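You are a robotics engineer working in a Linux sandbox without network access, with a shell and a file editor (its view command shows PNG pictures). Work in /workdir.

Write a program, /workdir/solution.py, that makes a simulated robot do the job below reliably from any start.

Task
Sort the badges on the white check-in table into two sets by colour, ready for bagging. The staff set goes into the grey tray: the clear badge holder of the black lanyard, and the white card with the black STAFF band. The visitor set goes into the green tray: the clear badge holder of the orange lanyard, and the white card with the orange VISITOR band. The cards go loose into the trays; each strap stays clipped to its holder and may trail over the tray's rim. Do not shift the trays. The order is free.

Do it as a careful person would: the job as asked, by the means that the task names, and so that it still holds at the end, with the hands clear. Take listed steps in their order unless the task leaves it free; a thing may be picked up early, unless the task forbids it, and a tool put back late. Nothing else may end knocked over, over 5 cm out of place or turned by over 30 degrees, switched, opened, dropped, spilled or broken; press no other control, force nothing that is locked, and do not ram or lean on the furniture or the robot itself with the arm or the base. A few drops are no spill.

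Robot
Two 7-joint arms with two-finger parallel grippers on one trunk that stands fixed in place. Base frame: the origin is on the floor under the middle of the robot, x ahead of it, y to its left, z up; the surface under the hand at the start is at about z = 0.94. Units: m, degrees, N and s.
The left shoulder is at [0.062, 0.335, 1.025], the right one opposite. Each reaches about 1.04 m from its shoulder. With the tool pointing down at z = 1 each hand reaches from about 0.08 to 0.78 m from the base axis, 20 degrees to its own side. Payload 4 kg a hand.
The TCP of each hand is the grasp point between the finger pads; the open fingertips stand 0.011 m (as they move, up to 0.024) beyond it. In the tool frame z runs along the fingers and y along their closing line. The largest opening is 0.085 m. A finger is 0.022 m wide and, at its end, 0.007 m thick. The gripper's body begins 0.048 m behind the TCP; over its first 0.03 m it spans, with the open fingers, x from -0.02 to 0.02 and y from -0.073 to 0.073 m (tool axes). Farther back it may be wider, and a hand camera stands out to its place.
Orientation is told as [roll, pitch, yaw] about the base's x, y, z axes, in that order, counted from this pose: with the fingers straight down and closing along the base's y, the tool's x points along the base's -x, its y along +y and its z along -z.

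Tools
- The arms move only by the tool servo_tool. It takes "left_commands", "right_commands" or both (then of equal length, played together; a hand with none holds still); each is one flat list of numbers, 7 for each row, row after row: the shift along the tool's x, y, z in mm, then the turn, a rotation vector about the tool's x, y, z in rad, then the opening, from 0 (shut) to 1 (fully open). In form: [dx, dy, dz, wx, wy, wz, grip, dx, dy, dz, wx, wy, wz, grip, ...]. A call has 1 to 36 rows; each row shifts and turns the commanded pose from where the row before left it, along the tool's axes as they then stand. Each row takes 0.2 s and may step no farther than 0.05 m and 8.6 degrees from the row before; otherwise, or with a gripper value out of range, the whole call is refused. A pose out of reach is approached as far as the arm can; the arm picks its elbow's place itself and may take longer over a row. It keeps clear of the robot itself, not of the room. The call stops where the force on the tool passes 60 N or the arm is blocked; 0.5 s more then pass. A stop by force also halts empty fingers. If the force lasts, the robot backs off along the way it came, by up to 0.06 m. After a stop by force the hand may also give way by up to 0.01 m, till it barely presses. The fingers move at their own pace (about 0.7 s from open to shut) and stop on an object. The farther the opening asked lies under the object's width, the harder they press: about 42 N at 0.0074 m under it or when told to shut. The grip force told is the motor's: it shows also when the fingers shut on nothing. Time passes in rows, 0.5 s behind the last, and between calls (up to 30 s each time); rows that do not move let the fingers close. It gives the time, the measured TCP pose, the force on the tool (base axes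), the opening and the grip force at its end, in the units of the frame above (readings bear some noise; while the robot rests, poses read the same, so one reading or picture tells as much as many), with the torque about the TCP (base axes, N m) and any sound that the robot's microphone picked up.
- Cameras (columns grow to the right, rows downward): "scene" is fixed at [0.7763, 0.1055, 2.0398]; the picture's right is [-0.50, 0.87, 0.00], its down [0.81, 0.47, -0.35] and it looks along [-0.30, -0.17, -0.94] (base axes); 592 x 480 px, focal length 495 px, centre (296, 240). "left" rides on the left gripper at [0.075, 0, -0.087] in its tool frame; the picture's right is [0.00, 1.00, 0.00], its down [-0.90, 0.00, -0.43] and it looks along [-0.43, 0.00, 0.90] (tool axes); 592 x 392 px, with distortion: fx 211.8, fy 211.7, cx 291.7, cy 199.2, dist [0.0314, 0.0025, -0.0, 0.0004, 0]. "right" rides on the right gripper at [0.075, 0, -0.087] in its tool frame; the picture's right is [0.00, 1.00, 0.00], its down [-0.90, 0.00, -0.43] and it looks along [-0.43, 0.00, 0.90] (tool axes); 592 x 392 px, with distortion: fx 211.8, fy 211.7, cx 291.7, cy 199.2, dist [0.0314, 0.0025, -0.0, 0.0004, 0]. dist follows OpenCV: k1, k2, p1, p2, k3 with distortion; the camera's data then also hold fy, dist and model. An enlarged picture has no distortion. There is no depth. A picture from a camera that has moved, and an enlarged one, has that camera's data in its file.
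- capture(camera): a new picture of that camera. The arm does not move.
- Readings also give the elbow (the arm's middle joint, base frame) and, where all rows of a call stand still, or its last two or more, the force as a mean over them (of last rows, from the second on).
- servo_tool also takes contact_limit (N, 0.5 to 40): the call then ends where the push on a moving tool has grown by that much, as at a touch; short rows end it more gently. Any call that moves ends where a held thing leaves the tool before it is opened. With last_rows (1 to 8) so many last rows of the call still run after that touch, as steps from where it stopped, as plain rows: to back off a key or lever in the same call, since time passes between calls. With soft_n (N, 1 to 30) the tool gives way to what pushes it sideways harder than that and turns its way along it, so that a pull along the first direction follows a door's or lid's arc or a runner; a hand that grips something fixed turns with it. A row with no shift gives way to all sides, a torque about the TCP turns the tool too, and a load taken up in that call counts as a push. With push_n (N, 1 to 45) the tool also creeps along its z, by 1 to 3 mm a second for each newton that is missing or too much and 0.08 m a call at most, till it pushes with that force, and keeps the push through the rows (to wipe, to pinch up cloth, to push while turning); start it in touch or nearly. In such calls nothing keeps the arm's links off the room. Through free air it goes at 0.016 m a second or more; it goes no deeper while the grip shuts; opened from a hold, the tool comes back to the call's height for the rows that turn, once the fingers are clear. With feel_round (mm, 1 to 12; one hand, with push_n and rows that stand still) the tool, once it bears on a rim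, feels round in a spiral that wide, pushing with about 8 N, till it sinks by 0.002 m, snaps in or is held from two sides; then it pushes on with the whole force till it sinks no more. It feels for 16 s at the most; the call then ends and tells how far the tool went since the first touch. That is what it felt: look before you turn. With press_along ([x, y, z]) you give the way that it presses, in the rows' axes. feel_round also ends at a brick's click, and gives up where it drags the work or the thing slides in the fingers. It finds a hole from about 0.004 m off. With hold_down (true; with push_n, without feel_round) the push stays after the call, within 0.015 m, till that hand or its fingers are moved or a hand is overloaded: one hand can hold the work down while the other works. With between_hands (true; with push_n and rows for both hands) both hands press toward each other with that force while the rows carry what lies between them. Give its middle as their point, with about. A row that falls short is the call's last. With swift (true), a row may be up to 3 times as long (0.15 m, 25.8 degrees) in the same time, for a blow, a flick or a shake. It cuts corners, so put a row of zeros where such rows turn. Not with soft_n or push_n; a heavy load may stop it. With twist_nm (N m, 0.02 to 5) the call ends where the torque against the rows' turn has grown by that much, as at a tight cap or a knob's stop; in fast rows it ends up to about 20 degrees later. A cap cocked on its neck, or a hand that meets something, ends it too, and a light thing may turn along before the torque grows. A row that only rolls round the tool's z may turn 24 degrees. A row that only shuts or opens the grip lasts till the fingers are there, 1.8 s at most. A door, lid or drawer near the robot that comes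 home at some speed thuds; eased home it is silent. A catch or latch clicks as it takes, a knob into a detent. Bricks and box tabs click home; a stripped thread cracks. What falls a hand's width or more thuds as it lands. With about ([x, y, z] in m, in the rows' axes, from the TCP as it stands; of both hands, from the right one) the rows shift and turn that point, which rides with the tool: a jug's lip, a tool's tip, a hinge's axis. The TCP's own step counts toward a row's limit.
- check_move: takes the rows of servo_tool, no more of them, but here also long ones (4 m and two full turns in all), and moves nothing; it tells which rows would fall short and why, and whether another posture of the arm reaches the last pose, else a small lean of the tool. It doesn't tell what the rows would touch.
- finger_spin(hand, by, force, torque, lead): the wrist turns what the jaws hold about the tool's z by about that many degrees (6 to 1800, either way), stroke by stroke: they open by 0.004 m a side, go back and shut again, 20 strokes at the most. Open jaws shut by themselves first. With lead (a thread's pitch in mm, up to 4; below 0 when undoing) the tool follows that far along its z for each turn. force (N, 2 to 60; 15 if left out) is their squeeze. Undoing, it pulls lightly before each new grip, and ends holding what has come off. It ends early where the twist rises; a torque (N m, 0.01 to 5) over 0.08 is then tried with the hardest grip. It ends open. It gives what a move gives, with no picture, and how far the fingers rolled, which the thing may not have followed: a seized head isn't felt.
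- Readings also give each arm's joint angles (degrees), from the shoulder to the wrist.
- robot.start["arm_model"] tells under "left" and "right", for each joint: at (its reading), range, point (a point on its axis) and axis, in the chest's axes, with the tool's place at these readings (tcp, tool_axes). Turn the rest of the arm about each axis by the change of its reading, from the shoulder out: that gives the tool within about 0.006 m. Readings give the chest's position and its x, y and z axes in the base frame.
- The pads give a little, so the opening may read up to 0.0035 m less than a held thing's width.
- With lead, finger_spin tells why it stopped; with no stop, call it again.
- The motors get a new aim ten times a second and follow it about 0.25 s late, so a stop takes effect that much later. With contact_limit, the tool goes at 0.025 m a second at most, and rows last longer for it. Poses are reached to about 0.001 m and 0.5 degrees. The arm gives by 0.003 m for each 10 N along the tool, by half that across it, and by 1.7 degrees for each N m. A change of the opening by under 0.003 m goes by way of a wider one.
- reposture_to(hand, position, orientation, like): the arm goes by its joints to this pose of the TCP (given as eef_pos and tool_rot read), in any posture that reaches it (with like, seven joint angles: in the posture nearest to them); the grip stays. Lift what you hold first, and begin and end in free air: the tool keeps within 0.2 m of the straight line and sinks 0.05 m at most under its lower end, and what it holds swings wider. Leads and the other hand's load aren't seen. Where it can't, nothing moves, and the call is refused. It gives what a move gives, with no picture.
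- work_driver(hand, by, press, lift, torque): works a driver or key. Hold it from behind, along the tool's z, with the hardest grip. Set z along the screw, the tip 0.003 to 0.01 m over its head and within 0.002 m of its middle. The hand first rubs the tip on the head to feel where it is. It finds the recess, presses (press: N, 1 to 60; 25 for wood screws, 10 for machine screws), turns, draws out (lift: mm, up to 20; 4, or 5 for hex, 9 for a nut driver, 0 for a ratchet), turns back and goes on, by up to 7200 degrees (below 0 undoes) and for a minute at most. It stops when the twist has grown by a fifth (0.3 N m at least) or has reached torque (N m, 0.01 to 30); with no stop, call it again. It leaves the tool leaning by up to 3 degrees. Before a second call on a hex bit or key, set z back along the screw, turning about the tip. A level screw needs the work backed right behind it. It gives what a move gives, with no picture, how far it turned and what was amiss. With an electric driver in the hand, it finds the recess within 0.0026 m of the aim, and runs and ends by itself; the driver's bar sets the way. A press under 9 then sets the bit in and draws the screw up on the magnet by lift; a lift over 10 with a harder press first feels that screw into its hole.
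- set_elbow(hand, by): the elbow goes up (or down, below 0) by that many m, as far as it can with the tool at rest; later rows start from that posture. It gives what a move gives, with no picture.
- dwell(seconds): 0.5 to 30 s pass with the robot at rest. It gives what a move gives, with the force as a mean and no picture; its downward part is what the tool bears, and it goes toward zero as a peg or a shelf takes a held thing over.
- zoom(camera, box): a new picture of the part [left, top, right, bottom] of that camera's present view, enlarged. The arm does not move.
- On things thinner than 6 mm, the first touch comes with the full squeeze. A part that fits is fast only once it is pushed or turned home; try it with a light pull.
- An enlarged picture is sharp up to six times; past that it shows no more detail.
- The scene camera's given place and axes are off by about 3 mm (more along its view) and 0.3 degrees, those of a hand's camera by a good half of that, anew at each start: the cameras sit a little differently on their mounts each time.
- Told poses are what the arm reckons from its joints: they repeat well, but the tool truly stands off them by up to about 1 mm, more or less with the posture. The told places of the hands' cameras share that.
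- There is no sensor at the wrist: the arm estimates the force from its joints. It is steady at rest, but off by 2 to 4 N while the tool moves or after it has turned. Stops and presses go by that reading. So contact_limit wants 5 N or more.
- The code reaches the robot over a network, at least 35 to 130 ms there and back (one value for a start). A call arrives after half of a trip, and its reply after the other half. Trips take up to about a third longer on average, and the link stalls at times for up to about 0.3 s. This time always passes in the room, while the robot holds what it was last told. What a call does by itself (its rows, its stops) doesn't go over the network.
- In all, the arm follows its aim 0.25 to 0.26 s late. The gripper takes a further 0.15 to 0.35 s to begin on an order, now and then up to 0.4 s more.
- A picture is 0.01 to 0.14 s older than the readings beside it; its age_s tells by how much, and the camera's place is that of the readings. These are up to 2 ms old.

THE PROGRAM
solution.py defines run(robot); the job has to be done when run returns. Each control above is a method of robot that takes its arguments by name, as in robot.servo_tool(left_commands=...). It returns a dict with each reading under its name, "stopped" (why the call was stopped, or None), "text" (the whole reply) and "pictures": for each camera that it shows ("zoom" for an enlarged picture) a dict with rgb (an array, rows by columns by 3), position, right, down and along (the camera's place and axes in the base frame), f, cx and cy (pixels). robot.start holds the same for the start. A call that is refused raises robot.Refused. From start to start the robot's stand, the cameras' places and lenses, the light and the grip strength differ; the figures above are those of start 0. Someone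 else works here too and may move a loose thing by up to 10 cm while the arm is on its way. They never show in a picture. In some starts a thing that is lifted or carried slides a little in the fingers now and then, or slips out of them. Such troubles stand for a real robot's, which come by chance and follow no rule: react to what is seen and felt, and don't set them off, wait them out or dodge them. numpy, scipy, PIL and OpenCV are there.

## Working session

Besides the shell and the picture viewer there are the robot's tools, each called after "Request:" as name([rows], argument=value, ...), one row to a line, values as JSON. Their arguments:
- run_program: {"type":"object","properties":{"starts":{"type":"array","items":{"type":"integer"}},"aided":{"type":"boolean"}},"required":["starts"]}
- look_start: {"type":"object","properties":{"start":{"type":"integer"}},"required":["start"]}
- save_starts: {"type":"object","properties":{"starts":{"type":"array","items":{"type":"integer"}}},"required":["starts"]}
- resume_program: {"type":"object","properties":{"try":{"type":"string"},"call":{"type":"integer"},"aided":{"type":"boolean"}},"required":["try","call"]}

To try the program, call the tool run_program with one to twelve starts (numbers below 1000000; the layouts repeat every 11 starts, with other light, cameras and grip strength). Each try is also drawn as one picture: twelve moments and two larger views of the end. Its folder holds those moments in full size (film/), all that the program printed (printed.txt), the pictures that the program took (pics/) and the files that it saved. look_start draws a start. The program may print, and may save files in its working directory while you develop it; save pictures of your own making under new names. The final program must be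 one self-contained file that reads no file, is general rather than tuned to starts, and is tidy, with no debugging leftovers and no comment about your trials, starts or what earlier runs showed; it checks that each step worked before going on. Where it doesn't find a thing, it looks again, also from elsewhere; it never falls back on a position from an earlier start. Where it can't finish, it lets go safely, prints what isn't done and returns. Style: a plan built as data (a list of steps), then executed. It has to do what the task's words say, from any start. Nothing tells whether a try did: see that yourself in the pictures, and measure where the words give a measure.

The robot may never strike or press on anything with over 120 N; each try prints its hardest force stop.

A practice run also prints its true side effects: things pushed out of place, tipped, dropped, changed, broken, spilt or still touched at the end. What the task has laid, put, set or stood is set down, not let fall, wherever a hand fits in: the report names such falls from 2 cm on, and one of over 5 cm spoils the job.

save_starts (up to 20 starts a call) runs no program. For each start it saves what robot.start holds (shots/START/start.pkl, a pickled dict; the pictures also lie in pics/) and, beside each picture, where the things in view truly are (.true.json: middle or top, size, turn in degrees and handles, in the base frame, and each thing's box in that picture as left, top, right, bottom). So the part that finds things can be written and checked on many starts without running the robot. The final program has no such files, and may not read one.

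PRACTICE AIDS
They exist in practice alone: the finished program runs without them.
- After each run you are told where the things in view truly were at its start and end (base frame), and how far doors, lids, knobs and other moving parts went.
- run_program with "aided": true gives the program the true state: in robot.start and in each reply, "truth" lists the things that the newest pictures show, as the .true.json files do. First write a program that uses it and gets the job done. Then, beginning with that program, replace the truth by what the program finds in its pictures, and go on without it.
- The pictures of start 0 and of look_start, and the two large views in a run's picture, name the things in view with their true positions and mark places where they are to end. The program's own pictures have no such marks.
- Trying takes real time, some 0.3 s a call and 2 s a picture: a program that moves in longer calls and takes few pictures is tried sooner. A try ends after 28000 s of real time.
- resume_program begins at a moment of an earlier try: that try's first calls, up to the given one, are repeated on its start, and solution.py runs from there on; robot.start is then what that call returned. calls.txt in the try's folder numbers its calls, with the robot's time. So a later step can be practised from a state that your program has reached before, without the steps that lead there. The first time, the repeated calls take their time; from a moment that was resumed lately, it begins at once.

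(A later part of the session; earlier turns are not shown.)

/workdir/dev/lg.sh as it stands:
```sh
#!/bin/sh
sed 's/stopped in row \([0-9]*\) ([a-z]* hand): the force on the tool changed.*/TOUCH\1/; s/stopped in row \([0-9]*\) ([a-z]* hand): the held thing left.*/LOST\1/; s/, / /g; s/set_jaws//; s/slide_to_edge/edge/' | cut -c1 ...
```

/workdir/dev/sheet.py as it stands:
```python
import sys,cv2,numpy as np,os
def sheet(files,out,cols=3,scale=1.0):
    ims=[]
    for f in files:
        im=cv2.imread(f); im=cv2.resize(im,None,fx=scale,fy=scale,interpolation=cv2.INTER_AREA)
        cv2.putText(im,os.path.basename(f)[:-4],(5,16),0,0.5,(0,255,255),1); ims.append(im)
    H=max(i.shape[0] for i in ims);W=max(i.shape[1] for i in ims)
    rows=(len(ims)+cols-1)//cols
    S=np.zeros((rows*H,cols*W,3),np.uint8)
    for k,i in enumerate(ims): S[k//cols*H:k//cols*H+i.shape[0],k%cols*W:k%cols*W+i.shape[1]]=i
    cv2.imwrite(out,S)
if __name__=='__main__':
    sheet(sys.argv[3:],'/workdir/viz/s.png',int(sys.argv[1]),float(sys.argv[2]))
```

Request:
run_program(starts=[28,29,30,31,32,33,34,35])

```text
start 28: the program ran to its end; ended at 294 s after 184 calls; force stops 0; side effects: none; picture: runs/018_start28/film.png
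truly, at the start (base frame, m): long black lanyard's badge holder middle [0.476, -0.29, 0.942], turned -81.0 degrees; packed tray middle [0.77, -0.17, 0.965], turned 0.0 degrees; orange lanyard's badge holder middle [0.235, -0.03, 0.942], turned -180.0 degrees; returns tray middle [0.68, 0.17, 0.965], turned -90.0 degrees; access card middle [0.29, 0.1, 0.94], turned -90.0 degrees; access card middle [0.29, 0.22, 0.94], turned -90.0 degrees; orange lanyard middle [0.288, -0.139, 0.945], its own corners [[0.291, -0.094, 0.941], [0.31, -0.088, 0.943], [0.292, -0.094, 0.943], [0.31, -0.087, 0.941]], 76% lying open; tape crimp middle [0.296, -0.076, 0.943], turned to 8.8 degrees (shut -170.0, open 170.0); swivel ring middle [0.289, -0.058, 0.944], turned to -0.0 degrees (shut 0.0, open 360.0); tape crimp middle [0.469, -0.197, 0.942], turned to -5.9 degrees (shut -170.0, open 170.0); swivel ring middle [0.469, -0.216, 0.943], turned to -0.0 degrees (shut 0.0, open 360.0); snap hook middle [0.283, -0.038, 0.943], turned to -71.0 degrees (shut -76.0, open 75.0); snap hook middle [0.469, -0.237, 0.943], turned to -9.3 degrees (shut -75.0, open 75.0); long black lanyard middle [0.576, -0.088, 0.943], its own corners [[0.479, -0.181, 0.941], [0.479, -0.181, 0.943], [0.459, -0.181, 0.943], [0.459, -0.181, 0.941]], 61% lying open
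truly, at the end (base frame, m): long black lanyard's badge holder middle [0.78, -0.202, 0.945], turned -1.0 degrees; packed tray middle [0.77, -0.17, 0.965], turned 0.0 degrees; orange lanyard's badge holder middle [0.655, 0.176, 0.945], turned -2.0 degrees; returns tray middle [0.679, 0.17, 0.965], turned -90.0 degrees; access card middle [0.774, -0.132, 0.943], turned -2.0 degrees; access card middle [0.733, 0.171, 0.944], turned -178.0 degrees; check-in sign middle [0.67, 0.497, 0.961], turned -88.0 degrees
truly, parts that move: tape crimp turns from -170 (shut) to 170 (open) degrees: 8.8 at the start, 8.8 to 8.8 on the way, 8.8 at the end; swivel ring turns from 0 (shut) to 360 (open) degrees: -0 at the start, -0 to -0 on the way, -0 at the end; tape crimp turns from -170 (shut) to 170 (open) degrees: -5.9 at the start, -5.9 to -5.9 on the way, -5.9 at the end; swivel ring turns from 0 (shut) to 360 (open) degrees: -0 at the start, -0 to -0 on the way, -0 at the end; snap hook turns from -76 (shut) to 75 (open) degrees: -71 at the start, -71 to -71 on the way, -71 at the end; snap hook turns from -75 (shut) to 75 (open) degrees: -9.3 at the start, -9.3 to -9.3 on the way, -9.3 at the end; snap hook turns from -76 (shut) to 75 (open) degrees: -71 at the start, -75.9 to -69.6 on the way, -75.9 at the end; swivel ring turns from 0 (shut) to 360 (open) degrees: -0 at the start, -26 to 18 on the way, 0 at the end

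start 29: the program ran to its end; ended at 295 s after 182 calls; force stops 0; side effects: none; picture: runs/018_start29/film.png
truly, at the start (base frame, m): long black lanyard's badge holder middle [0.475, -0.34, 0.942], turned -81.0 degrees; packed tray middle [0.77, -0.22, 0.965], turned 0.0 degrees; orange lanyard's badge holder middle [0.235, -0.08, 0.942], turned -180.0 degrees; returns tray middle [0.68, 0.12, 0.965], turned -90.0 degrees; access card middle [0.29, 0.05, 0.94], turned -90.0 degrees; access card middle [0.29, 0.17, 0.94], turned -90.0 degrees; orange lanyard middle [0.288, -0.189, 0.945], its own corners [[0.291, -0.144, 0.941], [0.31, -0.138, 0.943], [0.292, -0.144, 0.943], [0.31, -0.137, 0.941]], 76% lying open; tape crimp middle [0.296, -0.126, 0.943], turned to 8.8 degrees (shut -170.0, open 170.0); swivel ring middle [0.289, -0.108, 0.944], turned to -0.0 degrees (shut 0.0, open 360.0); snap hook middle [0.283, -0.088, 0.943], turned to -71.0 degrees (shut -76.0, open 75.0); tape crimp middle [0.469, -0.247, 0.942], turned to -5.9 degrees (shut -170.0, open 170.0); swivel ring middle [0.469, -0.266, 0.943], turned to -0.0 degrees (shut 0.0, open 360.0); snap hook middle [0.468, -0.287, 0.943], turned to -9.3 degrees (shut -75.0, open 75.0); long black lanyard middle [0.576, -0.138, 0.943], its own corners [[0.479, -0.231, 0.941], [0.479, -0.231, 0.943], [0.459, -0.231, 0.943], [0.459, -0.231, 0.941]], 61% lying open
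truly, at the end (base frame, m): long black lanyard's badge holder middle [0.776, -0.255, 0.945], turned -2.0 degrees; packed tray middle [0.77, -0.22, 0.965], turned 0.0 degrees; orange lanyard's badge holder middle [0.639, 0.119, 0.945], turned 3.0 degrees; returns tray middle [0.681, 0.12, 0.965], turned -90.0 degrees; access card middle [0.779, -0.183, 0.943], turned 0.0 degrees; access card middle [0.743, 0.121, 0.944], turned -178.0 degrees
truly, parts that move: tape crimp turns from -170 (shut) to 170 (open) degrees: 8.8 at the start, 8.8 to 8.8 on the way, 8.8 at the end; swivel ring turns from 0 (shut) to 360 (open) degrees: -0 at the start, -0 to -0 on the way, -0 at the end; snap hook turns from -76 (shut) to 75 (open) degrees: -71 at the start, -71 to -71 on the way, -71 at the end; tape crimp turns from -170 (shut) to 170 (open) degrees: -5.9 at the start, -5.9 to -5.9 on the way, -5.9 at the end; swivel ring turns from 0 (shut) to 360 (open) degrees: -0 at the start, -0 to -0 on the way, -0 at the end; snap hook turns from -75 (shut) to 75 (open) degrees: -9.3 at the start, -9.3 to -9.3 on the way, -9.3 at the end; snap hook turns from -75 (shut) to 75 (open) degrees: -9.3 at the start, -63.7 to 42.2 on the way, 11.3 at the end; swivel ring turns from 0 (shut) to 360 (open) degrees: -0 at the start, -6.9 to 21.4 on the way, 0 at the end

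start 30: the program ran to its end; ended at 852 s after 816 calls; force stops 0; side effects: access card is still touched; picture: runs/018_start30/film.png
truly, at the start (base frame, m): long black lanyard's badge holder middle [0.575, -0.24, 0.942], turned -81.0 degrees; packed tray middle [0.87, -0.12, 0.965], turned 0.0 degrees; orange lanyard's badge holder middle [0.335, 0.02, 0.942], turned -180.0 degrees; returns tray middle [0.78, 0.22, 0.965], turned -90.0 degrees; access card middle [0.39, 0.15, 0.94], turned -90.0 degrees; access card middle [0.39, 0.27, 0.94], turned -90.0 degrees; orange lanyard middle [0.388, -0.089, 0.945], its own corners [[0.391, -0.044, 0.941], [0.41, -0.038, 0.943], [0.392, -0.044, 0.943], [0.41, -0.038, 0.941]], 76% lying open; tape crimp middle [0.396, -0.026, 0.943], turned to 8.8 degrees (shut -170.0, open 170.0); swivel ring middle [0.389, -0.008, 0.944], turned to -0.0 degrees (shut 0.0, open 360.0); snap hook middle [0.383, 0.012, 0.943], turned to -71.0 degrees (shut -76.0, open 75.0); tape crimp middle [0.569, -0.147, 0.942], turned to -5.9 degrees (shut -170.0, open 170.0); swivel ring middle [0.569, -0.166, 0.943], turned to -0.0 degrees (shut 0.0, open 360.0); snap hook middle [0.568, -0.187, 0.943], turned to -9.3 degrees (shut -75.0, open 75.0); long black lanyard middle [0.676, -0.038, 0.943], its own corners [[0.579, -0.131, 0.941], [0.579, -0.131, 0.943], [0.559, -0.131, 0.943], [0.559, -0.131, 0.941]], 61% lying open
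truly, at the end (base frame, m): long black lanyard's badge holder middle [0.88, -0.153, 0.945], turned -1.0 degrees; packed tray middle [0.87, -0.12, 0.965], turned 0.0 degrees; orange lanyard's badge holder middle [0.335, 0.02, 0.942], turned -180.0 degrees; returns tray middle [0.78, 0.22, 0.965], turned -90.0 degrees; access card middle [0.882, -0.079, 0.943], turned -2.0 degrees; access card middle [0.278, 0.616, 1.139], turned -40.0 degrees
truly, parts that move: tape crimp turns from -170 (shut) to 170 (open) degrees: 8.8 at the start, 8.8 to 8.8 on the way, 8.8 at the end; swivel ring turns from 0 (shut) to 360 (open) degrees: -0 at the start, -0 to -0 on the way, -0 at the end; snap hook turns from -76 (shut) to 75 (open) degrees: -71 at the start, -71 to -71 on the way, -71 at the end; tape crimp turns from -170 (shut) to 170 (open) degrees: -5.9 at the start, -5.9 to -5.9 on the way, -5.9 at the end; swivel ring turns from 0 (shut) to 360 (open) degrees: -0 at the start, -0 to -0 on the way, -0 at the end; snap hook turns from -75 (shut) to 75 (open) degrees: -9.3 at the start, -9.3 to -9.3 on the way, -9.3 at the end; snap hook turns from -76 (shut) to 75 (open) degrees: -71 at the start, -71 to -71 on the way, -71 at the end; tape crimp turns from -170 (shut) to 170 (open) degrees: -5.9 at the start, -83.9 to 8.8 on the way, 8.8 at the end
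VISITOR card, pick_up: it is no longer where it was seen
VISITOR card, locate: it, its tray or the table's edge is nowhere to be seen
VISITOR card, locate: it, its tray or the table's edge is nowhere to be seen
VISITOR card, locate: it, its tray or the table's edge is nowhere to be seen
VISITOR card, locate: it, its tray or the table's edge is nowhere to be seen
VISITOR card, locate: it, its tray or the table's edge is nowhere to be seen
VISITOR card, locate: it, its tray or the table's edge is nowhere to be seen
holder of the orange lanyard, pick_up: it is no longer where it was seen
holder of the orange lanyard, pick_up: it is no longer where it was seen
holder of the orange lanyard, pick_up: it is no longer where it was seen
holder of the orange lanyard, pick_up: it is no longer where it was seen
holder of the orange lanyard, pick_up: it is no longer where it was seen
holder of the orange lanyard, pick_up: it is no longer where it was seen
holder of the orange lanyard, pick_up: it is no longer where it was seen
Not done: the VISITOR card is not in the green tray.
Not done: the holder of the orange lanyard is not in the green tray.

start 31: the program ran to its end; ended at 285 s after 182 calls; force stops 0; side effects: none; picture: runs/018_start31/film.png
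truly, at the start (base frame, m): long black lanyard's badge holder middle [0.575, -0.24, 0.942], turned -81.0 degrees; packed tray middle [0.87, -0.12, 0.965], turned 0.0 degrees; orange lanyard's badge holder middle [0.335, 0.02, 0.942], turned -180.0 degrees; returns tray middle [0.78, 0.22, 0.965], turned -90.0 degrees; access card middle [0.39, 0.15, 0.94], turned -90.0 degrees; access card middle [0.39, 0.27, 0.94], turned -90.0 degrees; orange lanyard middle [0.388, -0.089, 0.945], its own corners [[0.391, -0.044, 0.941], [0.41, -0.038, 0.943], [0.392, -0.044, 0.943], [0.41, -0.038, 0.941]], 76% lying open; tape crimp middle [0.396, -0.026, 0.943], turned to 8.8 degrees (shut -170.0, open 170.0); swivel ring middle [0.389, -0.008, 0.944], turned to -0.0 degrees (shut 0.0, open 360.0); snap hook middle [0.383, 0.012, 0.943], turned to -71.0 degrees (shut -76.0, open 75.0); tape crimp middle [0.569, -0.147, 0.942], turned to -5.9 degrees (shut -170.0, open 170.0); swivel ring middle [0.569, -0.166, 0.943], turned to -0.0 degrees (shut 0.0, open 360.0); snap hook middle [0.568, -0.187, 0.943], turned to -9.3 degrees (shut -75.0, open 75.0); long black lanyard middle [0.676, -0.038, 0.943], its own corners [[0.579, -0.131, 0.941], [0.579, -0.131, 0.943], [0.559, -0.131, 0.943], [0.559, -0.131, 0.941]], 61% lying open
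truly, at the end (base frame, m): long black lanyard's badge holder middle [0.88, -0.156, 0.945], turned -1.0 degrees; packed tray middle [0.87, -0.12, 0.965], turned 0.0 degrees; orange lanyard's badge holder middle [0.75, 0.218, 0.945], turned -1.0 degrees; returns tray middle [0.78, 0.22, 0.965], turned -90.0 degrees; access card middle [0.88, -0.083, 0.943], turned 1.0 degrees; access card middle [0.847, 0.218, 0.944], turned 180.0 degrees
truly, parts that move: tape crimp turns from -170 (shut) to 170 (open) degrees: 8.8 at the start, 8.8 to 8.8 on the way, 8.8 at the end; swivel ring turns from 0 (shut) to 360 (open) degrees: -0 at the start, -0 to -0 on the way, -0 at the end; snap hook turns from -76 (shut) to 75 (open) degrees: -71 at the start, -71 to -71 on the way, -71 at the end; tape crimp turns from -170 (shut) to 170 (open) degrees: -5.9 at the start, -5.9 to -5.9 on the way, -5.9 at the end; swivel ring turns from 0 (shut) to 360 (open) degrees: -0 at the start, -0 to -0 on the way, -0 at the end; snap hook turns from -75 (shut) to 75 (open) degrees: -9.3 at the start, -9.3 to -9.3 on the way, -9.3 at the end; snap hook turns from -76 (shut) to 75 (open) degrees: -71 at the start, -75.9 to -70.1 on the way, -75.9 at the end; swivel ring turns from 0 (shut) to 360 (open) degrees: -0 at the start, -3 to 20.8 on the way, -0.9 at the end

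start 32: the program ran to its end; ended at 283 s after 177 calls; force stops 0; side effects: none; picture: runs/018_start32/film.png
truly, at the start (base frame, m): long black lanyard's badge holder middle [0.575, -0.24, 0.942], turned -81.0 degrees; packed tray middle [0.87, -0.12, 0.965], turned 0.0 degrees; orange lanyard's badge holder middle [0.335, 0.02, 0.942], turned -180.0 degrees; returns tray middle [0.78, 0.22, 0.965], turned -90.0 degrees; access card middle [0.39, 0.15, 0.94], turned -90.0 degrees; access card middle [0.39, 0.27, 0.94], turned -90.0 degrees; orange lanyard middle [0.388, -0.089, 0.945], its own corners [[0.391, -0.044, 0.941], [0.41, -0.038, 0.943], [0.392, -0.044, 0.943], [0.41, -0.038, 0.941]], 76% lying open; tape crimp middle [0.396, -0.026, 0.943], turned to 8.8 degrees (shut -170.0, open 170.0); swivel ring middle [0.389, -0.008, 0.944], turned to -0.0 degrees (shut 0.0, open 360.0); snap hook middle [0.383, 0.012, 0.943], turned to -71.0 degrees (shut -76.0, open 75.0); tape crimp middle [0.569, -0.147, 0.942], turned to -5.9 degrees (shut -170.0, open 170.0); swivel ring middle [0.569, -0.166, 0.943], turned to -0.0 degrees (shut 0.0, open 360.0); snap hook middle [0.568, -0.187, 0.943], turned to -9.3 degrees (shut -75.0, open 75.0); long black lanyard middle [0.676, -0.038, 0.943], its own corners [[0.579, -0.131, 0.941], [0.579, -0.131, 0.943], [0.559, -0.131, 0.943], [0.559, -0.131, 0.941]], 61% lying open
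truly, at the end (base frame, m): long black lanyard's badge holder middle [0.88, -0.152, 0.945], turned 1.0 degrees; packed tray middle [0.87, -0.12, 0.965], turned 0.0 degrees; orange lanyard's badge holder middle [0.746, 0.22, 0.945], turned 0.0 degrees; returns tray middle [0.78, 0.219, 0.965], turned -90.0 degrees; access card middle [0.88, -0.081, 0.943], turned 0.0 degrees; access card middle [0.846, 0.22, 0.944], turned -179.0 degrees
truly, parts that move: tape crimp turns from -170 (shut) to 170 (open) degrees: 8.8 at the start, 8.8 to 8.8 on the way, 8.8 at the end; swivel ring turns from 0 (shut) to 360 (open) degrees: -0 at the start, -0 to -0 on the way, -0 at the end; snap hook turns from -76 (shut) to 75 (open) degrees: -71 at the start, -71 to -71 on the way, -71 at the end; tape crimp turns from -170 (shut) to 170 (open) degrees: -5.9 at the start, -5.9 to -5.9 on the way, -5.9 at the end; swivel ring turns from 0 (shut) to 360 (open) degrees: -0 at the start, -0 to -0 on the way, -0 at the end; snap hook turns from -75 (shut) to 75 (open) degrees: -9.3 at the start, -9.3 to -9.3 on the way, -9.3 at the end; snap hook turns from -76 (shut) to 75 (open) degrees: -71 at the start, -75.9 to -70 on the way, -75.9 at the end; swivel ring turns from 0 (shut) to 360 (open) degrees: -0 at the start, -77.5 to 23.9 on the way, -0 at the end

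start 33: the program ran to its end; ended at 368 s after 268 calls; force stops 0; side effects: none; picture: runs/018_start33/film.png
truly, at the start (base frame, m): long black lanyard's badge holder middle [0.476, -0.29, 0.942], turned -81.0 degrees; packed tray middle [0.77, -0.17, 0.965], turned 0.0 degrees; orange lanyard's badge holder middle [0.235, -0.03, 0.942], turned -180.0 degrees; returns tray middle [0.68, 0.17, 0.965], turned -90.0 degrees; access card middle [0.29, 0.1, 0.94], turned -90.0 degrees; access card middle [0.29, 0.22, 0.94], turned -90.0 degrees; orange lanyard middle [0.288, -0.139, 0.945], its own corners [[0.291, -0.094, 0.941], [0.31, -0.088, 0.943], [0.292, -0.094, 0.943], [0.31, -0.087, 0.941]], 76% lying open; tape crimp middle [0.296, -0.076, 0.943], turned to 8.8 degrees (shut -170.0, open 170.0); swivel ring middle [0.289, -0.058, 0.944], turned to -0.0 degrees (shut 0.0, open 360.0); snap hook middle [0.283, -0.038, 0.943], turned to -71.0 degrees (shut -76.0, open 75.0); tape crimp middle [0.469, -0.197, 0.942], turned to -5.9 degrees (shut -170.0, open 170.0); swivel ring middle [0.469, -0.216, 0.943], turned to -0.0 degrees (shut 0.0, open 360.0); snap hook middle [0.469, -0.237, 0.943], turned to -9.3 degrees (shut -75.0, open 75.0); long black lanyard middle [0.576, -0.088, 0.943], its own corners [[0.479, -0.181, 0.941], [0.479, -0.181, 0.943], [0.459, -0.181, 0.943], [0.459, -0.181, 0.941]], 61% lying open
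truly, at the end (base frame, m): long black lanyard's badge holder middle [0.778, -0.202, 0.945], turned 0.0 degrees; packed tray middle [0.77, -0.17, 0.965], turned 0.0 degrees; orange lanyard's badge holder middle [0.658, 0.168, 0.945], turned 0.0 degrees; returns tray middle [0.68, 0.17, 0.965], turned -90.0 degrees; access card middle [0.777, -0.13, 0.943], turned -1.0 degrees; access card middle [0.745, 0.169, 0.944], turned -179.0 degrees; check-in sign middle [0.67, 0.497, 0.961], turned -88.0 degrees
truly, parts that move: tape crimp turns from -170 (shut) to 170 (open) degrees: 8.8 at the start, 8.8 to 8.8 on the way, 8.8 at the end; swivel ring turns from 0 (shut) to 360 (open) degrees: -0 at the start, -0 to -0 on the way, -0 at the end; snap hook turns from -76 (shut) to 75 (open) degrees: -71 at the start, -71 to -71 on the way, -71 at the end; tape crimp turns from -170 (shut) to 170 (open) degrees: -5.9 at the start, -5.9 to -5.9 on the way, -5.9 at the end; swivel ring turns from 0 (shut) to 360 (open) degrees: -0 at the start, -0 to -0 on the way, -0 at the end; snap hook turns from -75 (shut) to 75 (open) degrees: -9.3 at the start, -9.3 to -9.3 on the way, -9.3 at the end; snap hook turns from -76 (shut) to 75 (open) degrees: -71 at the start, -75.9 to -0.6 on the way, -0.6 at the end; snap hook turns from -75 (shut) to 75 (open) degrees: -9.3 at the start, -57.3 to 15.9 on the way, 9 at the end

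start 34: the program ran to its end; ended at 289 s after 183 calls; force stops 0; side effects: none; picture: runs/018_start34/film.png
truly, at the start (base frame, m): long black lanyard's badge holder middle [0.475, -0.34, 0.942], turned -81.0 degrees; packed tray middle [0.77, -0.22, 0.965], turned 0.0 degrees; orange lanyard's badge holder middle [0.235, -0.08, 0.942], turned -180.0 degrees; returns tray middle [0.68, 0.12, 0.965], turned -90.0 degrees; access card middle [0.29, 0.05, 0.94], turned -90.0 degrees; access card middle [0.29, 0.17, 0.94], turned -90.0 degrees; orange lanyard middle [0.288, -0.189, 0.945], its own corners [[0.291, -0.144, 0.941], [0.31, -0.138, 0.943], [0.292, -0.144, 0.943], [0.31, -0.137, 0.941]], 76% lying open; tape crimp middle [0.296, -0.126, 0.943], turned to 8.8 degrees (shut -170.0, open 170.0); swivel ring middle [0.289, -0.108, 0.944], turned to -0.0 degrees (shut 0.0, open 360.0); snap hook middle [0.283, -0.088, 0.943], turned to -71.0 degrees (shut -76.0, open 75.0); tape crimp middle [0.469, -0.247, 0.942], turned to -5.9 degrees (shut -170.0, open 170.0); swivel ring middle [0.469, -0.266, 0.943], turned to -0.0 degrees (shut 0.0, open 360.0); snap hook middle [0.468, -0.287, 0.943], turned to -9.3 degrees (shut -75.0, open 75.0); long black lanyard middle [0.576, -0.138, 0.943], its own corners [[0.479, -0.231, 0.941], [0.479, -0.231, 0.943], [0.459, -0.231, 0.943], [0.459, -0.231, 0.941]], 61% lying open
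truly, at the end (base frame, m): long black lanyard's badge holder middle [0.779, -0.254, 0.945], turned -1.0 degrees; packed tray middle [0.77, -0.22, 0.965], turned 0.0 degrees; orange lanyard's badge holder middle [0.647, 0.118, 0.945], turned 1.0 degrees; returns tray middle [0.681, 0.12, 0.965], turned -90.0 degrees; access card middle [0.78, -0.181, 0.943], turned 1.0 degrees; access card middle [0.745, 0.119, 0.944], turned -176.0 degrees
truly, parts that move: tape crimp turns from -170 (shut) to 170 (open) degrees: 8.8 at the start, 8.8 to 8.8 on the way, 8.8 at the end; swivel ring turns from 0 (shut) to 360 (open) degrees: -0 at the start, -0 to -0 on the way, -0 at the end; snap hook turns from -76 (shut) to 75 (open) degrees: -71 at the start, -71 to -71 on the way, -71 at the end; tape crimp turns from -170 (shut) to 170 (open) degrees: -5.9 at the start, -5.9 to -5.9 on the way, -5.9 at the end; swivel ring turns from 0 (shut) to 360 (open) degrees: -0 at the start, -0 to -0 on the way, -0 at the end; snap hook turns from -75 (shut) to 75 (open) degrees: -9.3 at the start, -9.3 to -9.3 on the way, -9.3 at the end; snap hook turns from -75 (shut) to 75 (open) degrees: -9.3 at the start, -57.2 to 15.9 on the way, 8.6 at the end; swivel ring turns from 0 (shut) to 360 (open) degrees: -0 at the start, -2.5 to 22.5 on the way, 0 at the end

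start 35: the program ran to its end; ended at 323 s after 207 calls; force stops 0; side effects: none; picture: runs/018_start35/film.png
truly, at the start (base frame, m): long black lanyard's badge holder middle [0.576, -0.24, 0.942], turned -81.0 degrees; packed tray middle [0.87, -0.12, 0.965], turned 0.0 degrees; orange lanyard's badge holder middle [0.335, 0.02, 0.942], turned -180.0 degrees; returns tray middle [0.78, 0.22, 0.965], turned -90.0 degrees; access card middle [0.39, 0.15, 0.94], turned -90.0 degrees; access card middle [0.39, 0.27, 0.94], turned -90.0 degrees; snap hook middle [0.383, 0.012, 0.943], turned to -71.0 degrees (shut -76.0, open 75.0); swivel ring middle [0.389, -0.008, 0.944], turned to -0.0 degrees (shut 0.0, open 360.0); tape crimp middle [0.396, -0.026, 0.943], turned to 8.8 degrees (shut -170.0, open 170.0); orange lanyard middle [0.388, -0.089, 0.945], its own corners [[0.391, -0.044, 0.941], [0.41, -0.038, 0.943], [0.392, -0.044, 0.943], [0.41, -0.037, 0.941]], 76% lying open; long black lanyard middle [0.676, -0.038, 0.943], its own corners [[0.579, -0.131, 0.941], [0.579, -0.131, 0.943], [0.559, -0.131, 0.943], [0.559, -0.131, 0.941]], 61% lying open
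truly, at the end (base frame, m): long black lanyard's badge holder middle [0.879, -0.154, 0.945], turned 0.0 degrees; packed tray middle [0.87, -0.12, 0.965], turned 0.0 degrees; orange lanyard's badge holder middle [0.744, 0.22, 0.945], turned 2.0 degrees; returns tray middle [0.781, 0.22, 0.965], turned -90.0 degrees; access card middle [0.879, -0.079, 0.943], turned -1.0 degrees; access card middle [0.845, 0.221, 0.944], turned 180.0 degrees
truly, parts that move: snap hook turns from -76 (shut) to 75 (open) degrees: -71 at the start, -75.9 to -70.9 on the way, -75.9 at the end; swivel ring turns from 0 (shut) to 360 (open) degrees: -0 at the start, -6.4 to 23.8 on the way, -0.5 at the end; tape crimp turns from -170 (shut) to 170 (open) degrees: 8.8 at the start, -88.4 to 121.7 on the way, 121.7 at the end; tape crimp turns from -170 (shut) to 170 (open) degrees: 8.8 at the start, 8.8 to 8.8 on the way, 8.8 at the end; tape crimp turns from -170 (shut) to 170 (open) degrees: -5.9 at the start, -5.9 to -5.9 on the way, -5.9 at the end; swivel ring turns from 0 (shut) to 360 (open) degrees: -0 at the start, -0 to -0 on the way, -0 at the end; swivel ring turns from 0 (shut) to 360 (open) degrees: -0 at the start, -0 to -0 on the way, -0 at the end; snap hook turns from -76 (shut) to 75 (open) degrees: -71 at the start, -71 to -71 on the way, -71 at the end
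STAFF card, slide_to_edge: it is no longer where it was seen
```

```bash
cd /workdir && grep -vE "find_tray|things_in|can_follow" runs/018_start30/log.txt | dev/lg.sh 330 | sed "s/ t[0-9.]* / /" | cut -c1-165 | awk '/edge>move l/{p=1} p{print; n++} n>26{exit}'; echo; grep -vE "find_tray|can_follow" runs/018_start35/log.txt | dev/lg.sh 330 | sed "s/ t[0-9.]* / /" | cut -c1-165 | sed -n 9,36p; echo; grep -E "things_in|survey|confirm|find_near" runs/018_start33/log.txt | cut -c1-260 | tail -n 28
```

```text
69 edge>move l p[0.2788 0.1436 1.0504] r[-0.5 0.0 179.6] F[-3.5 -3.6 -3.9] w0.0605 g0.2 q[-6 -1 -45 106 0 74 -39] 
70 edge>capture left 
      find_edge ['F(0.3001,0.1441,-0.2)'] -> F(0.2980,0.1441,-0.2)
71 edge>slide>aim>move l p[0.3912 0.27 1.0297] r[0.5 -0.2 179.7] F[-1.8 -4.1 -2.0] w0.0605 g0.0 q[-21 8 -35 103 4 71 -14] 
72 edge>slide>aim>capture left 
      find_near ['card' 'F(0.3908,0.2688,89.7)'] -> F(0.3869,0.2720,89.5)
73 edge>slide>descend>move l p[0.3864 0.2714 0.9694] r[0.0 0.2 179.7] F[-3.6 -4.7 -2.1] w0.0605 g0.2 q[-19 11 -34 112 7 59 -18] 
74 edge>slide>descend>lower l p[0.3867 0.272 0.9594] r[0.0 0.2 179.7] F[1.3 1.1 2.6] w0.0605 g0.3 q[-19 12 -34 113 8 57 -18] TOUCH8
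75 edge>slide>wipe><genexpr>>glide l p[0.3549 0.145 0.9585] r[-0.7 0.5 179.6] F[1.6 3.6 15.3] w0.0616 g4.6 q[2 15 -37 110 11 58 -44] 
76 edge>slide>wipe><genexpr>>glide l p[0.353 0.1424 0.9586] r[0.3 0.5 90.1] F[1.1 3.0 13.9] w0.0616 g4.9 q[-12 20 -57 110 19 60 37] 
77 edge>slide>lift>glide l p[0.3525 0.1427 0.9598] r[0.2 0.5 90.1] F[-0.7 3.2 0.5] w0.0598 g0.4 q[-13 20 -57 110 19 60 37] LOST3
78 edge>slide>lift>glide l p[0.3533 0.1428 0.9835] r[0.2 0.6 90.1] F[2.1 3.1 0.4] w0.0595 g0.0 q[-14 18 -59 107 16 64 40] 
79 edge>slide>aim>move l p[0.3526 0.1436 1.0298] r[-0.2 0.1 89.6] F[2.1 2.1 -0.5] w0.0595 g0.0 q[-17 14 -60 101 13 72 44] 
80 edge>slide>aim>capture left 
      find_near ['card' 'F(0.3530,0.1439,-0.2)'] -> F(0.3555,0.1429,2.1)
81 edge>slide>descend>move l p[0.3552 0.1431 0.9701] r[0.2 -0.2 92.2] F[0.8 2.1 0.6] w0.0595 g0.1 q[-12 19 -56 108 18 63 36] 
82 edge>slide>descend>lower l p[0.3553 0.1429 0.9596] r[0.0 0.0 92.2] F[0.4 1.7 3.0] w0.0595 g0.1 q[-11 20 -56 110 19 60 36] TOUCH8
83 edge>slide>wipe><genexpr>>glide l p[0.3189 0.1421 0.958] r[-1.4 0.1 90.1] F[8.3 0.0 13.1] w0.0619 g5.9 q[-12 14 -58 115 16 57 36] 
84 edge>slide>lift>glide l p[0.3158 0.1424 0.9593] r[0.2 0.3 89.9] F[-0.1 0.1 -0.4] w0.0598 g0.1 q[-13 15 -58 115 15 58 38] LOST3
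85 edge>slide>lift>glide l p[0.319 0.1429 0.9827] r[-0.2 0.1 90.4] F[-1.2 0.1 0.3] w0.0595 g0.1 q[-15 13 -59 112 12 62 40] 
87 pick_up>take>aim>move l p[0.2788 0.1435 1.0329] r[-0.2 25.0 179.7] F[0.1 -1.9 -1.6] w0.0655 g0.1 q[-36 -39 -52 123 -27 59 -6] 
88 pick_up>take>aim>capture left 
      find_near ['card' 'F(0.3130,0.1441,-0.2)'] -> None
89 withdraw>park>park l p[0.2793 0.144 1.1304] r[0.2 24.7 179.6] F[-0.7 -1.8 -2.9] w0.0655 g0.0 q[-34 -37 -43 108 -22 76 -7] 
90 withdraw>park>park l p[0.2796 0.6105 1.1504] r[0.1 -0.2 -130.0] F[-0.2 -1.1 0.4] w0.0655 g0.0 q[-53 6 -1 81 0 93 2] 
91 locate>survey>capture scene 
      find_edge ['F(0.3000,0.0000,0.0)'] -> F(0.2996,0.0000,-0.2)

9 locate>survey>capture scene 
      find_edge ['F(0.3000,0.0000,0.0)'] -> F(0.2997,0.0000,-0.3)
      things_in ['scene'] -> holderF(0.3346,0.0209,-180.0) s0.96 k1.00 o0.60 | holderF(0.5729,-0.2401,-81.4) s0.95 k1.00 o-0.37 | cardF(0.3903,0.1506,-90.4) s0.94 k1
21 edge>move r p[0.2806 0.1516 1.05] r[0.0 0.2 179.6] F[5.4 -0.4 -1.7] w0.0605 g0.0 q[41 40 -54 63 32 91 -87] 
22 edge>capture right 
      find_edge ['F(0.3005,0.1511,-0.3)'] -> F(0.3015,0.1511,0.2)
23 edge>slide>aim>move r p[0.3906 0.1506 1.0302] r[0.0 -0.3 179.6] F[3.7 1.1 -2.0] w0.0605 g0.1 q[37 48 -52 50 36 95 -74] 
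24 edge>slide>aim>capture right 
      find_near ['card' 'F(0.3903,0.1506,89.6)'] -> F(0.3909,0.1493,89.8)
25 edge>slide>descend>move r p[0.3907 0.149 0.9701] r[0.1 -0.1 179.6] F[3.7 0.9 -1.2] w0.0605 g0.1 q[34 50 -52 60 37 86 -78] 
26 edge>slide>descend>lower r p[0.3902 0.149 0.9592] r[-0.1 0.0 180.0] F[1.7 -0.4 1.1] w0.0605 g0.5 q[34 50 -52 61 37 84 -78] TOUCH9
27 edge>slide>wipe><genexpr>>glide r p[0.3608 0.1519 0.9585] r[-0.4 0.9 179.6] F[6.2 -0.9 15.9] w0.0613 g6.4 q[35 48 -51 66 36 81 -82] 
28 edge>slide>wipe><genexpr>>glide r p[0.353 0.1513 0.9587] r[-0.4 -0.1 -89.9] F[0.4 -1.6 17.7] w0.0613 g5.6 q[32 54 -66 66 47 87 2] 
29 edge>slide>lift>glide r p[0.3526 0.151 0.9593] r[0.0 0.1 -89.9] F[-0.4 -1.0 -0.4] w0.0591 g0.2 q[32 53 -66 66 47 86 2] LOST3
30 edge>slide>lift>glide r p[0.3529 0.1517 0.9842] r[0.0 0.1 -89.9] F[-1.1 -0.2 -1.0] w0.0605 g0.0 q[32 52 -66 63 46 90 3] 
31 edge>slide>aim>move r p[0.3568 0.1507 1.0304] r[-0.1 0.0 -89.9] F[-1.0 -1.5 -0.4] w0.0605 g0.2 q[34 50 -66 56 44 96 7] 
32 edge>slide>aim>capture right 
      find_near ['card' 'F(0.3565,0.1512,-179.8)'] -> None
33 withdraw>park>park r p[0.3419 0.1259 1.1298] r[-0.1 0.0 -89.9] F[-0.2 -1.4 -0.2] w0.0605 g0.1 q[37 44 -67 45 42 109 10] 
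34 withdraw>park>park r p[0.2797 -0.61 1.1498] r[-0.1 0.0 130.0] F[0.6 -0.9 0.1] w0.0605 g0.1 q[-53 6 -1 81 0 93 2] 
35 locate>survey>capture scene 
      find_edge ['F(0.3000,0.0000,0.0)'] -> F(0.2997,0.0000,-0.3)
      things_in ['scene'] -> cardF(0.3518,0.1508,-0.8) s0.97 k0.99 o-0.22 | holderF(0.5729,-0.2402,-81.3) s0.97 k1.00 o-0.36 | holderF(0.3346,0.0209,-179.9) s0.96 k1
47 edge>move r p[0.2808 0.151 1.0493] r[0.3 0.0 179.8] F[0.5 -1.6 0.4] w0.0605 g0.0 q[40 40 -55 62 32 92 -87] 
48 edge>capture right 
      find_edge ['F(0.3005,0.1510,-0.3)'] -> F(0.3016,0.1510,0.1)
49 edge>slide>aim>move r p[0.3519 0.1504 1.0295] r[0.0 0.1 -90.6] F[-1.7 -0.5 1.2] w0.0605 g0.1 q[33 51 -71 57 48 98 3] 
50 edge>slide>aim>capture right 

      things_in ['scene'] -> holderF(0.7879,-0.1992,-0.1) s0.95 k1.00 o-0.39 | holderF(0.6666,0.1693,0.3) s0.89 k1.00 o0.59 | cardF(0.7864,-0.1277,-0.4) s0.88 k1.00 o-0.22
179 locate>survey>capture scene 
      things_in ['scene'] -> holderF(0.7879,-0.1992,-0.1) s0.95 k1.00 o-0.40 | holderF(0.6666,0.1693,0.3) s0.89 k1.00 o0.60 | cardF(0.7864,-0.1278,-0.5) s0.88 k1.00 o-0.22
188 locate>survey>move l t305.2 p[0.2288, 0.2002, 1.2297] r[-0.1, 10.1, -180.0] F[0.7, 0.6, 0.0] w0.0836 g0.1 q[-33, -27, -34, 86, -15, 106, -4] 
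189 locate>survey>capture left 
      things_in ['left'] -> 
199 locate>survey>move l t311.5 p[0.351, 0.1997, 1.2305] r[0.3, 24.6, -179.8] F[-0.8, 0.4, 0.4] w0.0836 g0.1 q[-39, -23, -40, 88, -14, 84, -4] 
200 locate>survey>capture left 
      things_in ['left'] -> holderF(0.6615,0.1664,0.0) s0.92 k1.03 o0.68
210 locate>survey>move l t318.4 p[0.5002, 0.1998, 1.2314] r[0.0, 25.1, 179.7] F[0.3, 0.9, 0.8] w0.0836 g0.1 q[-33, 12, -72, 72, 26, 83, -34] 
211 locate>survey>capture left 
      things_in ['left'] -> cardF(0.7787,-0.1354,-0.5) s1.00 k1.02 o-0.21 | holderF(0.6590,0.1665,-0.0) s0.92 k1.03 o0.71 | holderF(0.7801,-0.2063,-0.0) s0.71 k1.02 o-0.43
221 locate>survey>move l t326.6 p[0.6187, 0.1991, 1.2303] r[0.0, 35.2, -179.9] F[0.4, 0.1, 0.8] w0.0836 g0.1 q[-20, 22, -64, 67, 42, 74, -39] 
222 locate>survey>capture left 
      things_in ['left'] -> cardF(0.7778,-0.1348,-0.7) s0.87 k1.01 o-0.21 | holderF(0.6577,0.1668,0.1) s0.86 k1.02 o-0.10 | holderF(0.7781,-0.2052,-0.7) s0.72 k1.02 o-0.47
232 locate>survey>park l t335.2 p[0.6198, 0.2001, 1.1299] r[0.0, 35.2, -179.8] F[0.1, -1.2, -0.2] w0.0836 g0.1 q[-23, 23, -62, 85, 45, 58, -48] 
233 locate>survey>park l t338.8 p[0.2797, 0.61, 1.1508] r[0.1, 0.2, -129.9] F[-0.5, 0.8, 0.7] w0.0836 g0.1 q[-52, 6, 0, 81, 0, 93, 2] 
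234 locate>survey>move r t341.7 p[0.2327, -0.1995, 1.2294] r[0.2, 9.8, 179.7] F[-0.4, -1.4, -1.1] w0.0836 g0.2 q[-34, -26, -34, 86, -15, 106, -5] 
235 locate>survey>capture right 
      things_in ['right'] -> 
245 locate>survey>move r t348.3 p[0.3507, -0.1997, 1.231] r[-0.1, 24.6, 179.7] F[-1.5, 0.3, -0.2] w0.0836 g0.0 q[-39, -23, -41, 88, -14, 84, -5] 
246 locate>survey>capture right 
      things_in ['right'] -> 
256 locate>survey>move r t356.1 p[0.4998, -0.1992, 1.2314] r[-0.1, 25.4, -179.7] F[-2.5, -0.7, -1.2] w0.0836 g0.0 q[-33, 12, -72, 73, 26, 82, -34] 
257 locate>survey>capture right 
      things_in ['right'] -> cardF(0.7744,-0.1299,-0.8) s1.00 k1.00 o-0.17 | holderF(0.7752,-0.2012,-0.4) s0.92 k1.00 o-0.74 | cardF(0.7519,0.1700,-179.3) s0.61 k0.99 o0.43
267 locate>survey>park r t363.6 p[0.5001, -0.1997, 1.1294] r[0.0, 25.5, -179.7] F[-0.7, 0.7, -0.7] w0.0836 g0.0 q[-37, 11, -71, 92, 26, 64, -38] 
268 locate>survey>park r t367.6 p[0.2802, -0.6102, 1.1503] r[0.0, 0.2, 130.0] F[0.6, 1.0, -1.3] w0.0836 g0.0 q[-56, 6, -4, 81, 0, 93, 2] 
```

```bash
cd /workdir && ls runs/018_start30/pics | grep png | grep -v zoom | head -24 | tr '\n' ' '; echo; ls runs/018_start35/pics | grep png | grep -v zoom | head -12 | tr '\n' ' '; echo;  ls runs/018_start33/pics | grep png | grep -v zoom | tr '\n' ' '; echo; grep -E "find_rim|find_tray|find_edge|find_near" runs/018_start33/log.txt | cut -c1-150 | tail -n 42 | head -22;  grep -E "find_rim|green" runs/018_start28/log.txt | cut -c1-150
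```

```text
000_left.png 000_right.png 000_scene.png 013_scene.png 027_right.png 029_right.png 039_right.png 050_right.png 057_scene.png 061_right.png 069_right.png 073_scene.png 086_left.png 089_left.png 099_left.png 108_left.png 112_scene.png 123_left.png 131_left.png 143_left.png 155_left.png 169_right.png 177_right.png 189_right.png 
000_left.png 000_right.png 000_scene.png 013_scene.png 028_right.png 030_right.png 040_right.png 044_scene.png 059_right.png 061_right.png 070_right.png 080_right.png 
000_left.png 000_right.png 000_scene.png 013_scene.png 027_right.png 029_right.png 039_right.png 051_right.png 058_scene.png 062_right.png 070_right.png 075_scene.png 088_left.png 091_left.png 101_left.png 110_left.png 117_scene.png 120_left.png 128_left.png 132_scene.png 145_right.png 151_scene.png 154_right.png 163_right.png 167_scene.png 180_left.png 185_scene.png 188_left.png 197_left.png 200_scene.png 209_scene.png 219_left.png 231_left.png 242_left.png 253_left.png 267_right.png 279_right.png 290_right.png 
      find_edge ['F(0.3000,0.0000,0.0)'] -> F(0.2143,0.0000,0.2)
      find_tray ['grey'] -> F(0.7800,-0.1680,90.2)
      find_tray ['green'] -> F(0.6887,0.1708,-179.6)
      find_near ['holder', 'F(0.4883,-0.2882,-80.7)'] -> F(0.4758,-0.2895,-81.3)
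      find_tray ['grey'] -> F(0.7797,-0.1679,90.4)
      find_tray ['green'] -> F(0.6887,0.1705,-179.4)
      find_edge ['F(0.8797,-0.1673,0.4)'] -> F(0.8670,-0.1674,0.3)
      find_edge ['F(0.8016,-0.2978,-89.6)'] -> F(0.8016,-0.2967,-89.6)
      find_edge ['F(0.8000,-0.0378,90.4)'] -> F(0.8000,-0.0413,89.9)
      find_rim ['F(0.7797,-0.1679,0.4)'] -> F(0.7670,-0.1692,0.4)
      find_near ['holder', 'F(0.7752,-0.2032,0.4)'] -> F(0.7761,-0.2020,1.2)
      find_edge ['F(0.3000,0.0000,0.0)'] -> F(0.2143,0.0000,0.2)
      find_tray ['grey'] -> F(0.7799,-0.1679,89.9)
      find_tray ['green'] -> F(0.6887,0.1707,-179.6)
      find_near ['holder', 'F(0.2482,-0.0304,-179.6)'] -> F(0.2362,-0.0282,-179.5)
      find_tray ['grey'] -> F(0.7794,-0.1679,90.2)
      find_tray ['green'] -> F(0.6885,0.1704,0.5)
      find_edge ['F(0.8185,0.1716,0.5)'] -> None
      find_edge ['F(0.6693,0.0702,-89.5)'] -> F(0.6693,0.0678,-90.1)
      find_edge ['F(0.6673,0.2702,90.5)'] -> F(0.6674,0.2687,90.5)
      find_rim ['F(0.6885,0.1704,0.5)'] -> F(0.6885,0.1684,0.5)
      find_near ['holder', 'F(0.6545,0.1681,0.5)'] -> F(0.6575,0.1666,0.0)
      find_tray ['green'] -> F(0.6686,0.1797,-178.8)
      find_tray ['green'] -> F(0.6687,0.1800,-178.5)
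      find_rim ['F(0.7629,-0.1611,-1.4)'] -> F(0.7627,-0.1701,-1.4)
      find_tray ['green'] -> F(0.6689,0.1797,-178.1)
      find_tray ['green'] -> F(0.6688,0.1803,-178.3)
      find_rim ['F(0.6688,0.1803,1.7)'] -> F(0.6691,0.1683,1.7)
      find_tray ['green'] -> F(0.6695,0.1748,-179.2)
      find_tray ['green'] -> F(0.6694,0.1748,-179.2)
      find_rim ['F(0.7632,-0.1612,-1.4)'] -> F(0.7709,-0.1684,-1.4)
      find_tray ['green'] -> F(0.6695,0.1748,-179.2)
      find_tray ['green'] -> F(0.6694,0.1751,-179.4)
      find_rim ['F(0.6694,0.1751,0.6)'] -> F(0.6695,0.1695,0.6)
      find_tray ['green'] -> F(0.6685,0.1748,-180.0)
```

```bash
cd /workdir && python3 dev/sheet.py 3 0.9 runs/018_start30/pics/099_left.png runs/018_start30/pics/108_left.png runs/018_start35/pics/040_right.png runs/018_start33/pics/188_left.png runs/018_start33/pics/120_left.png runs/018_start33/pics/197_left.png
```

```text
(no output)
```

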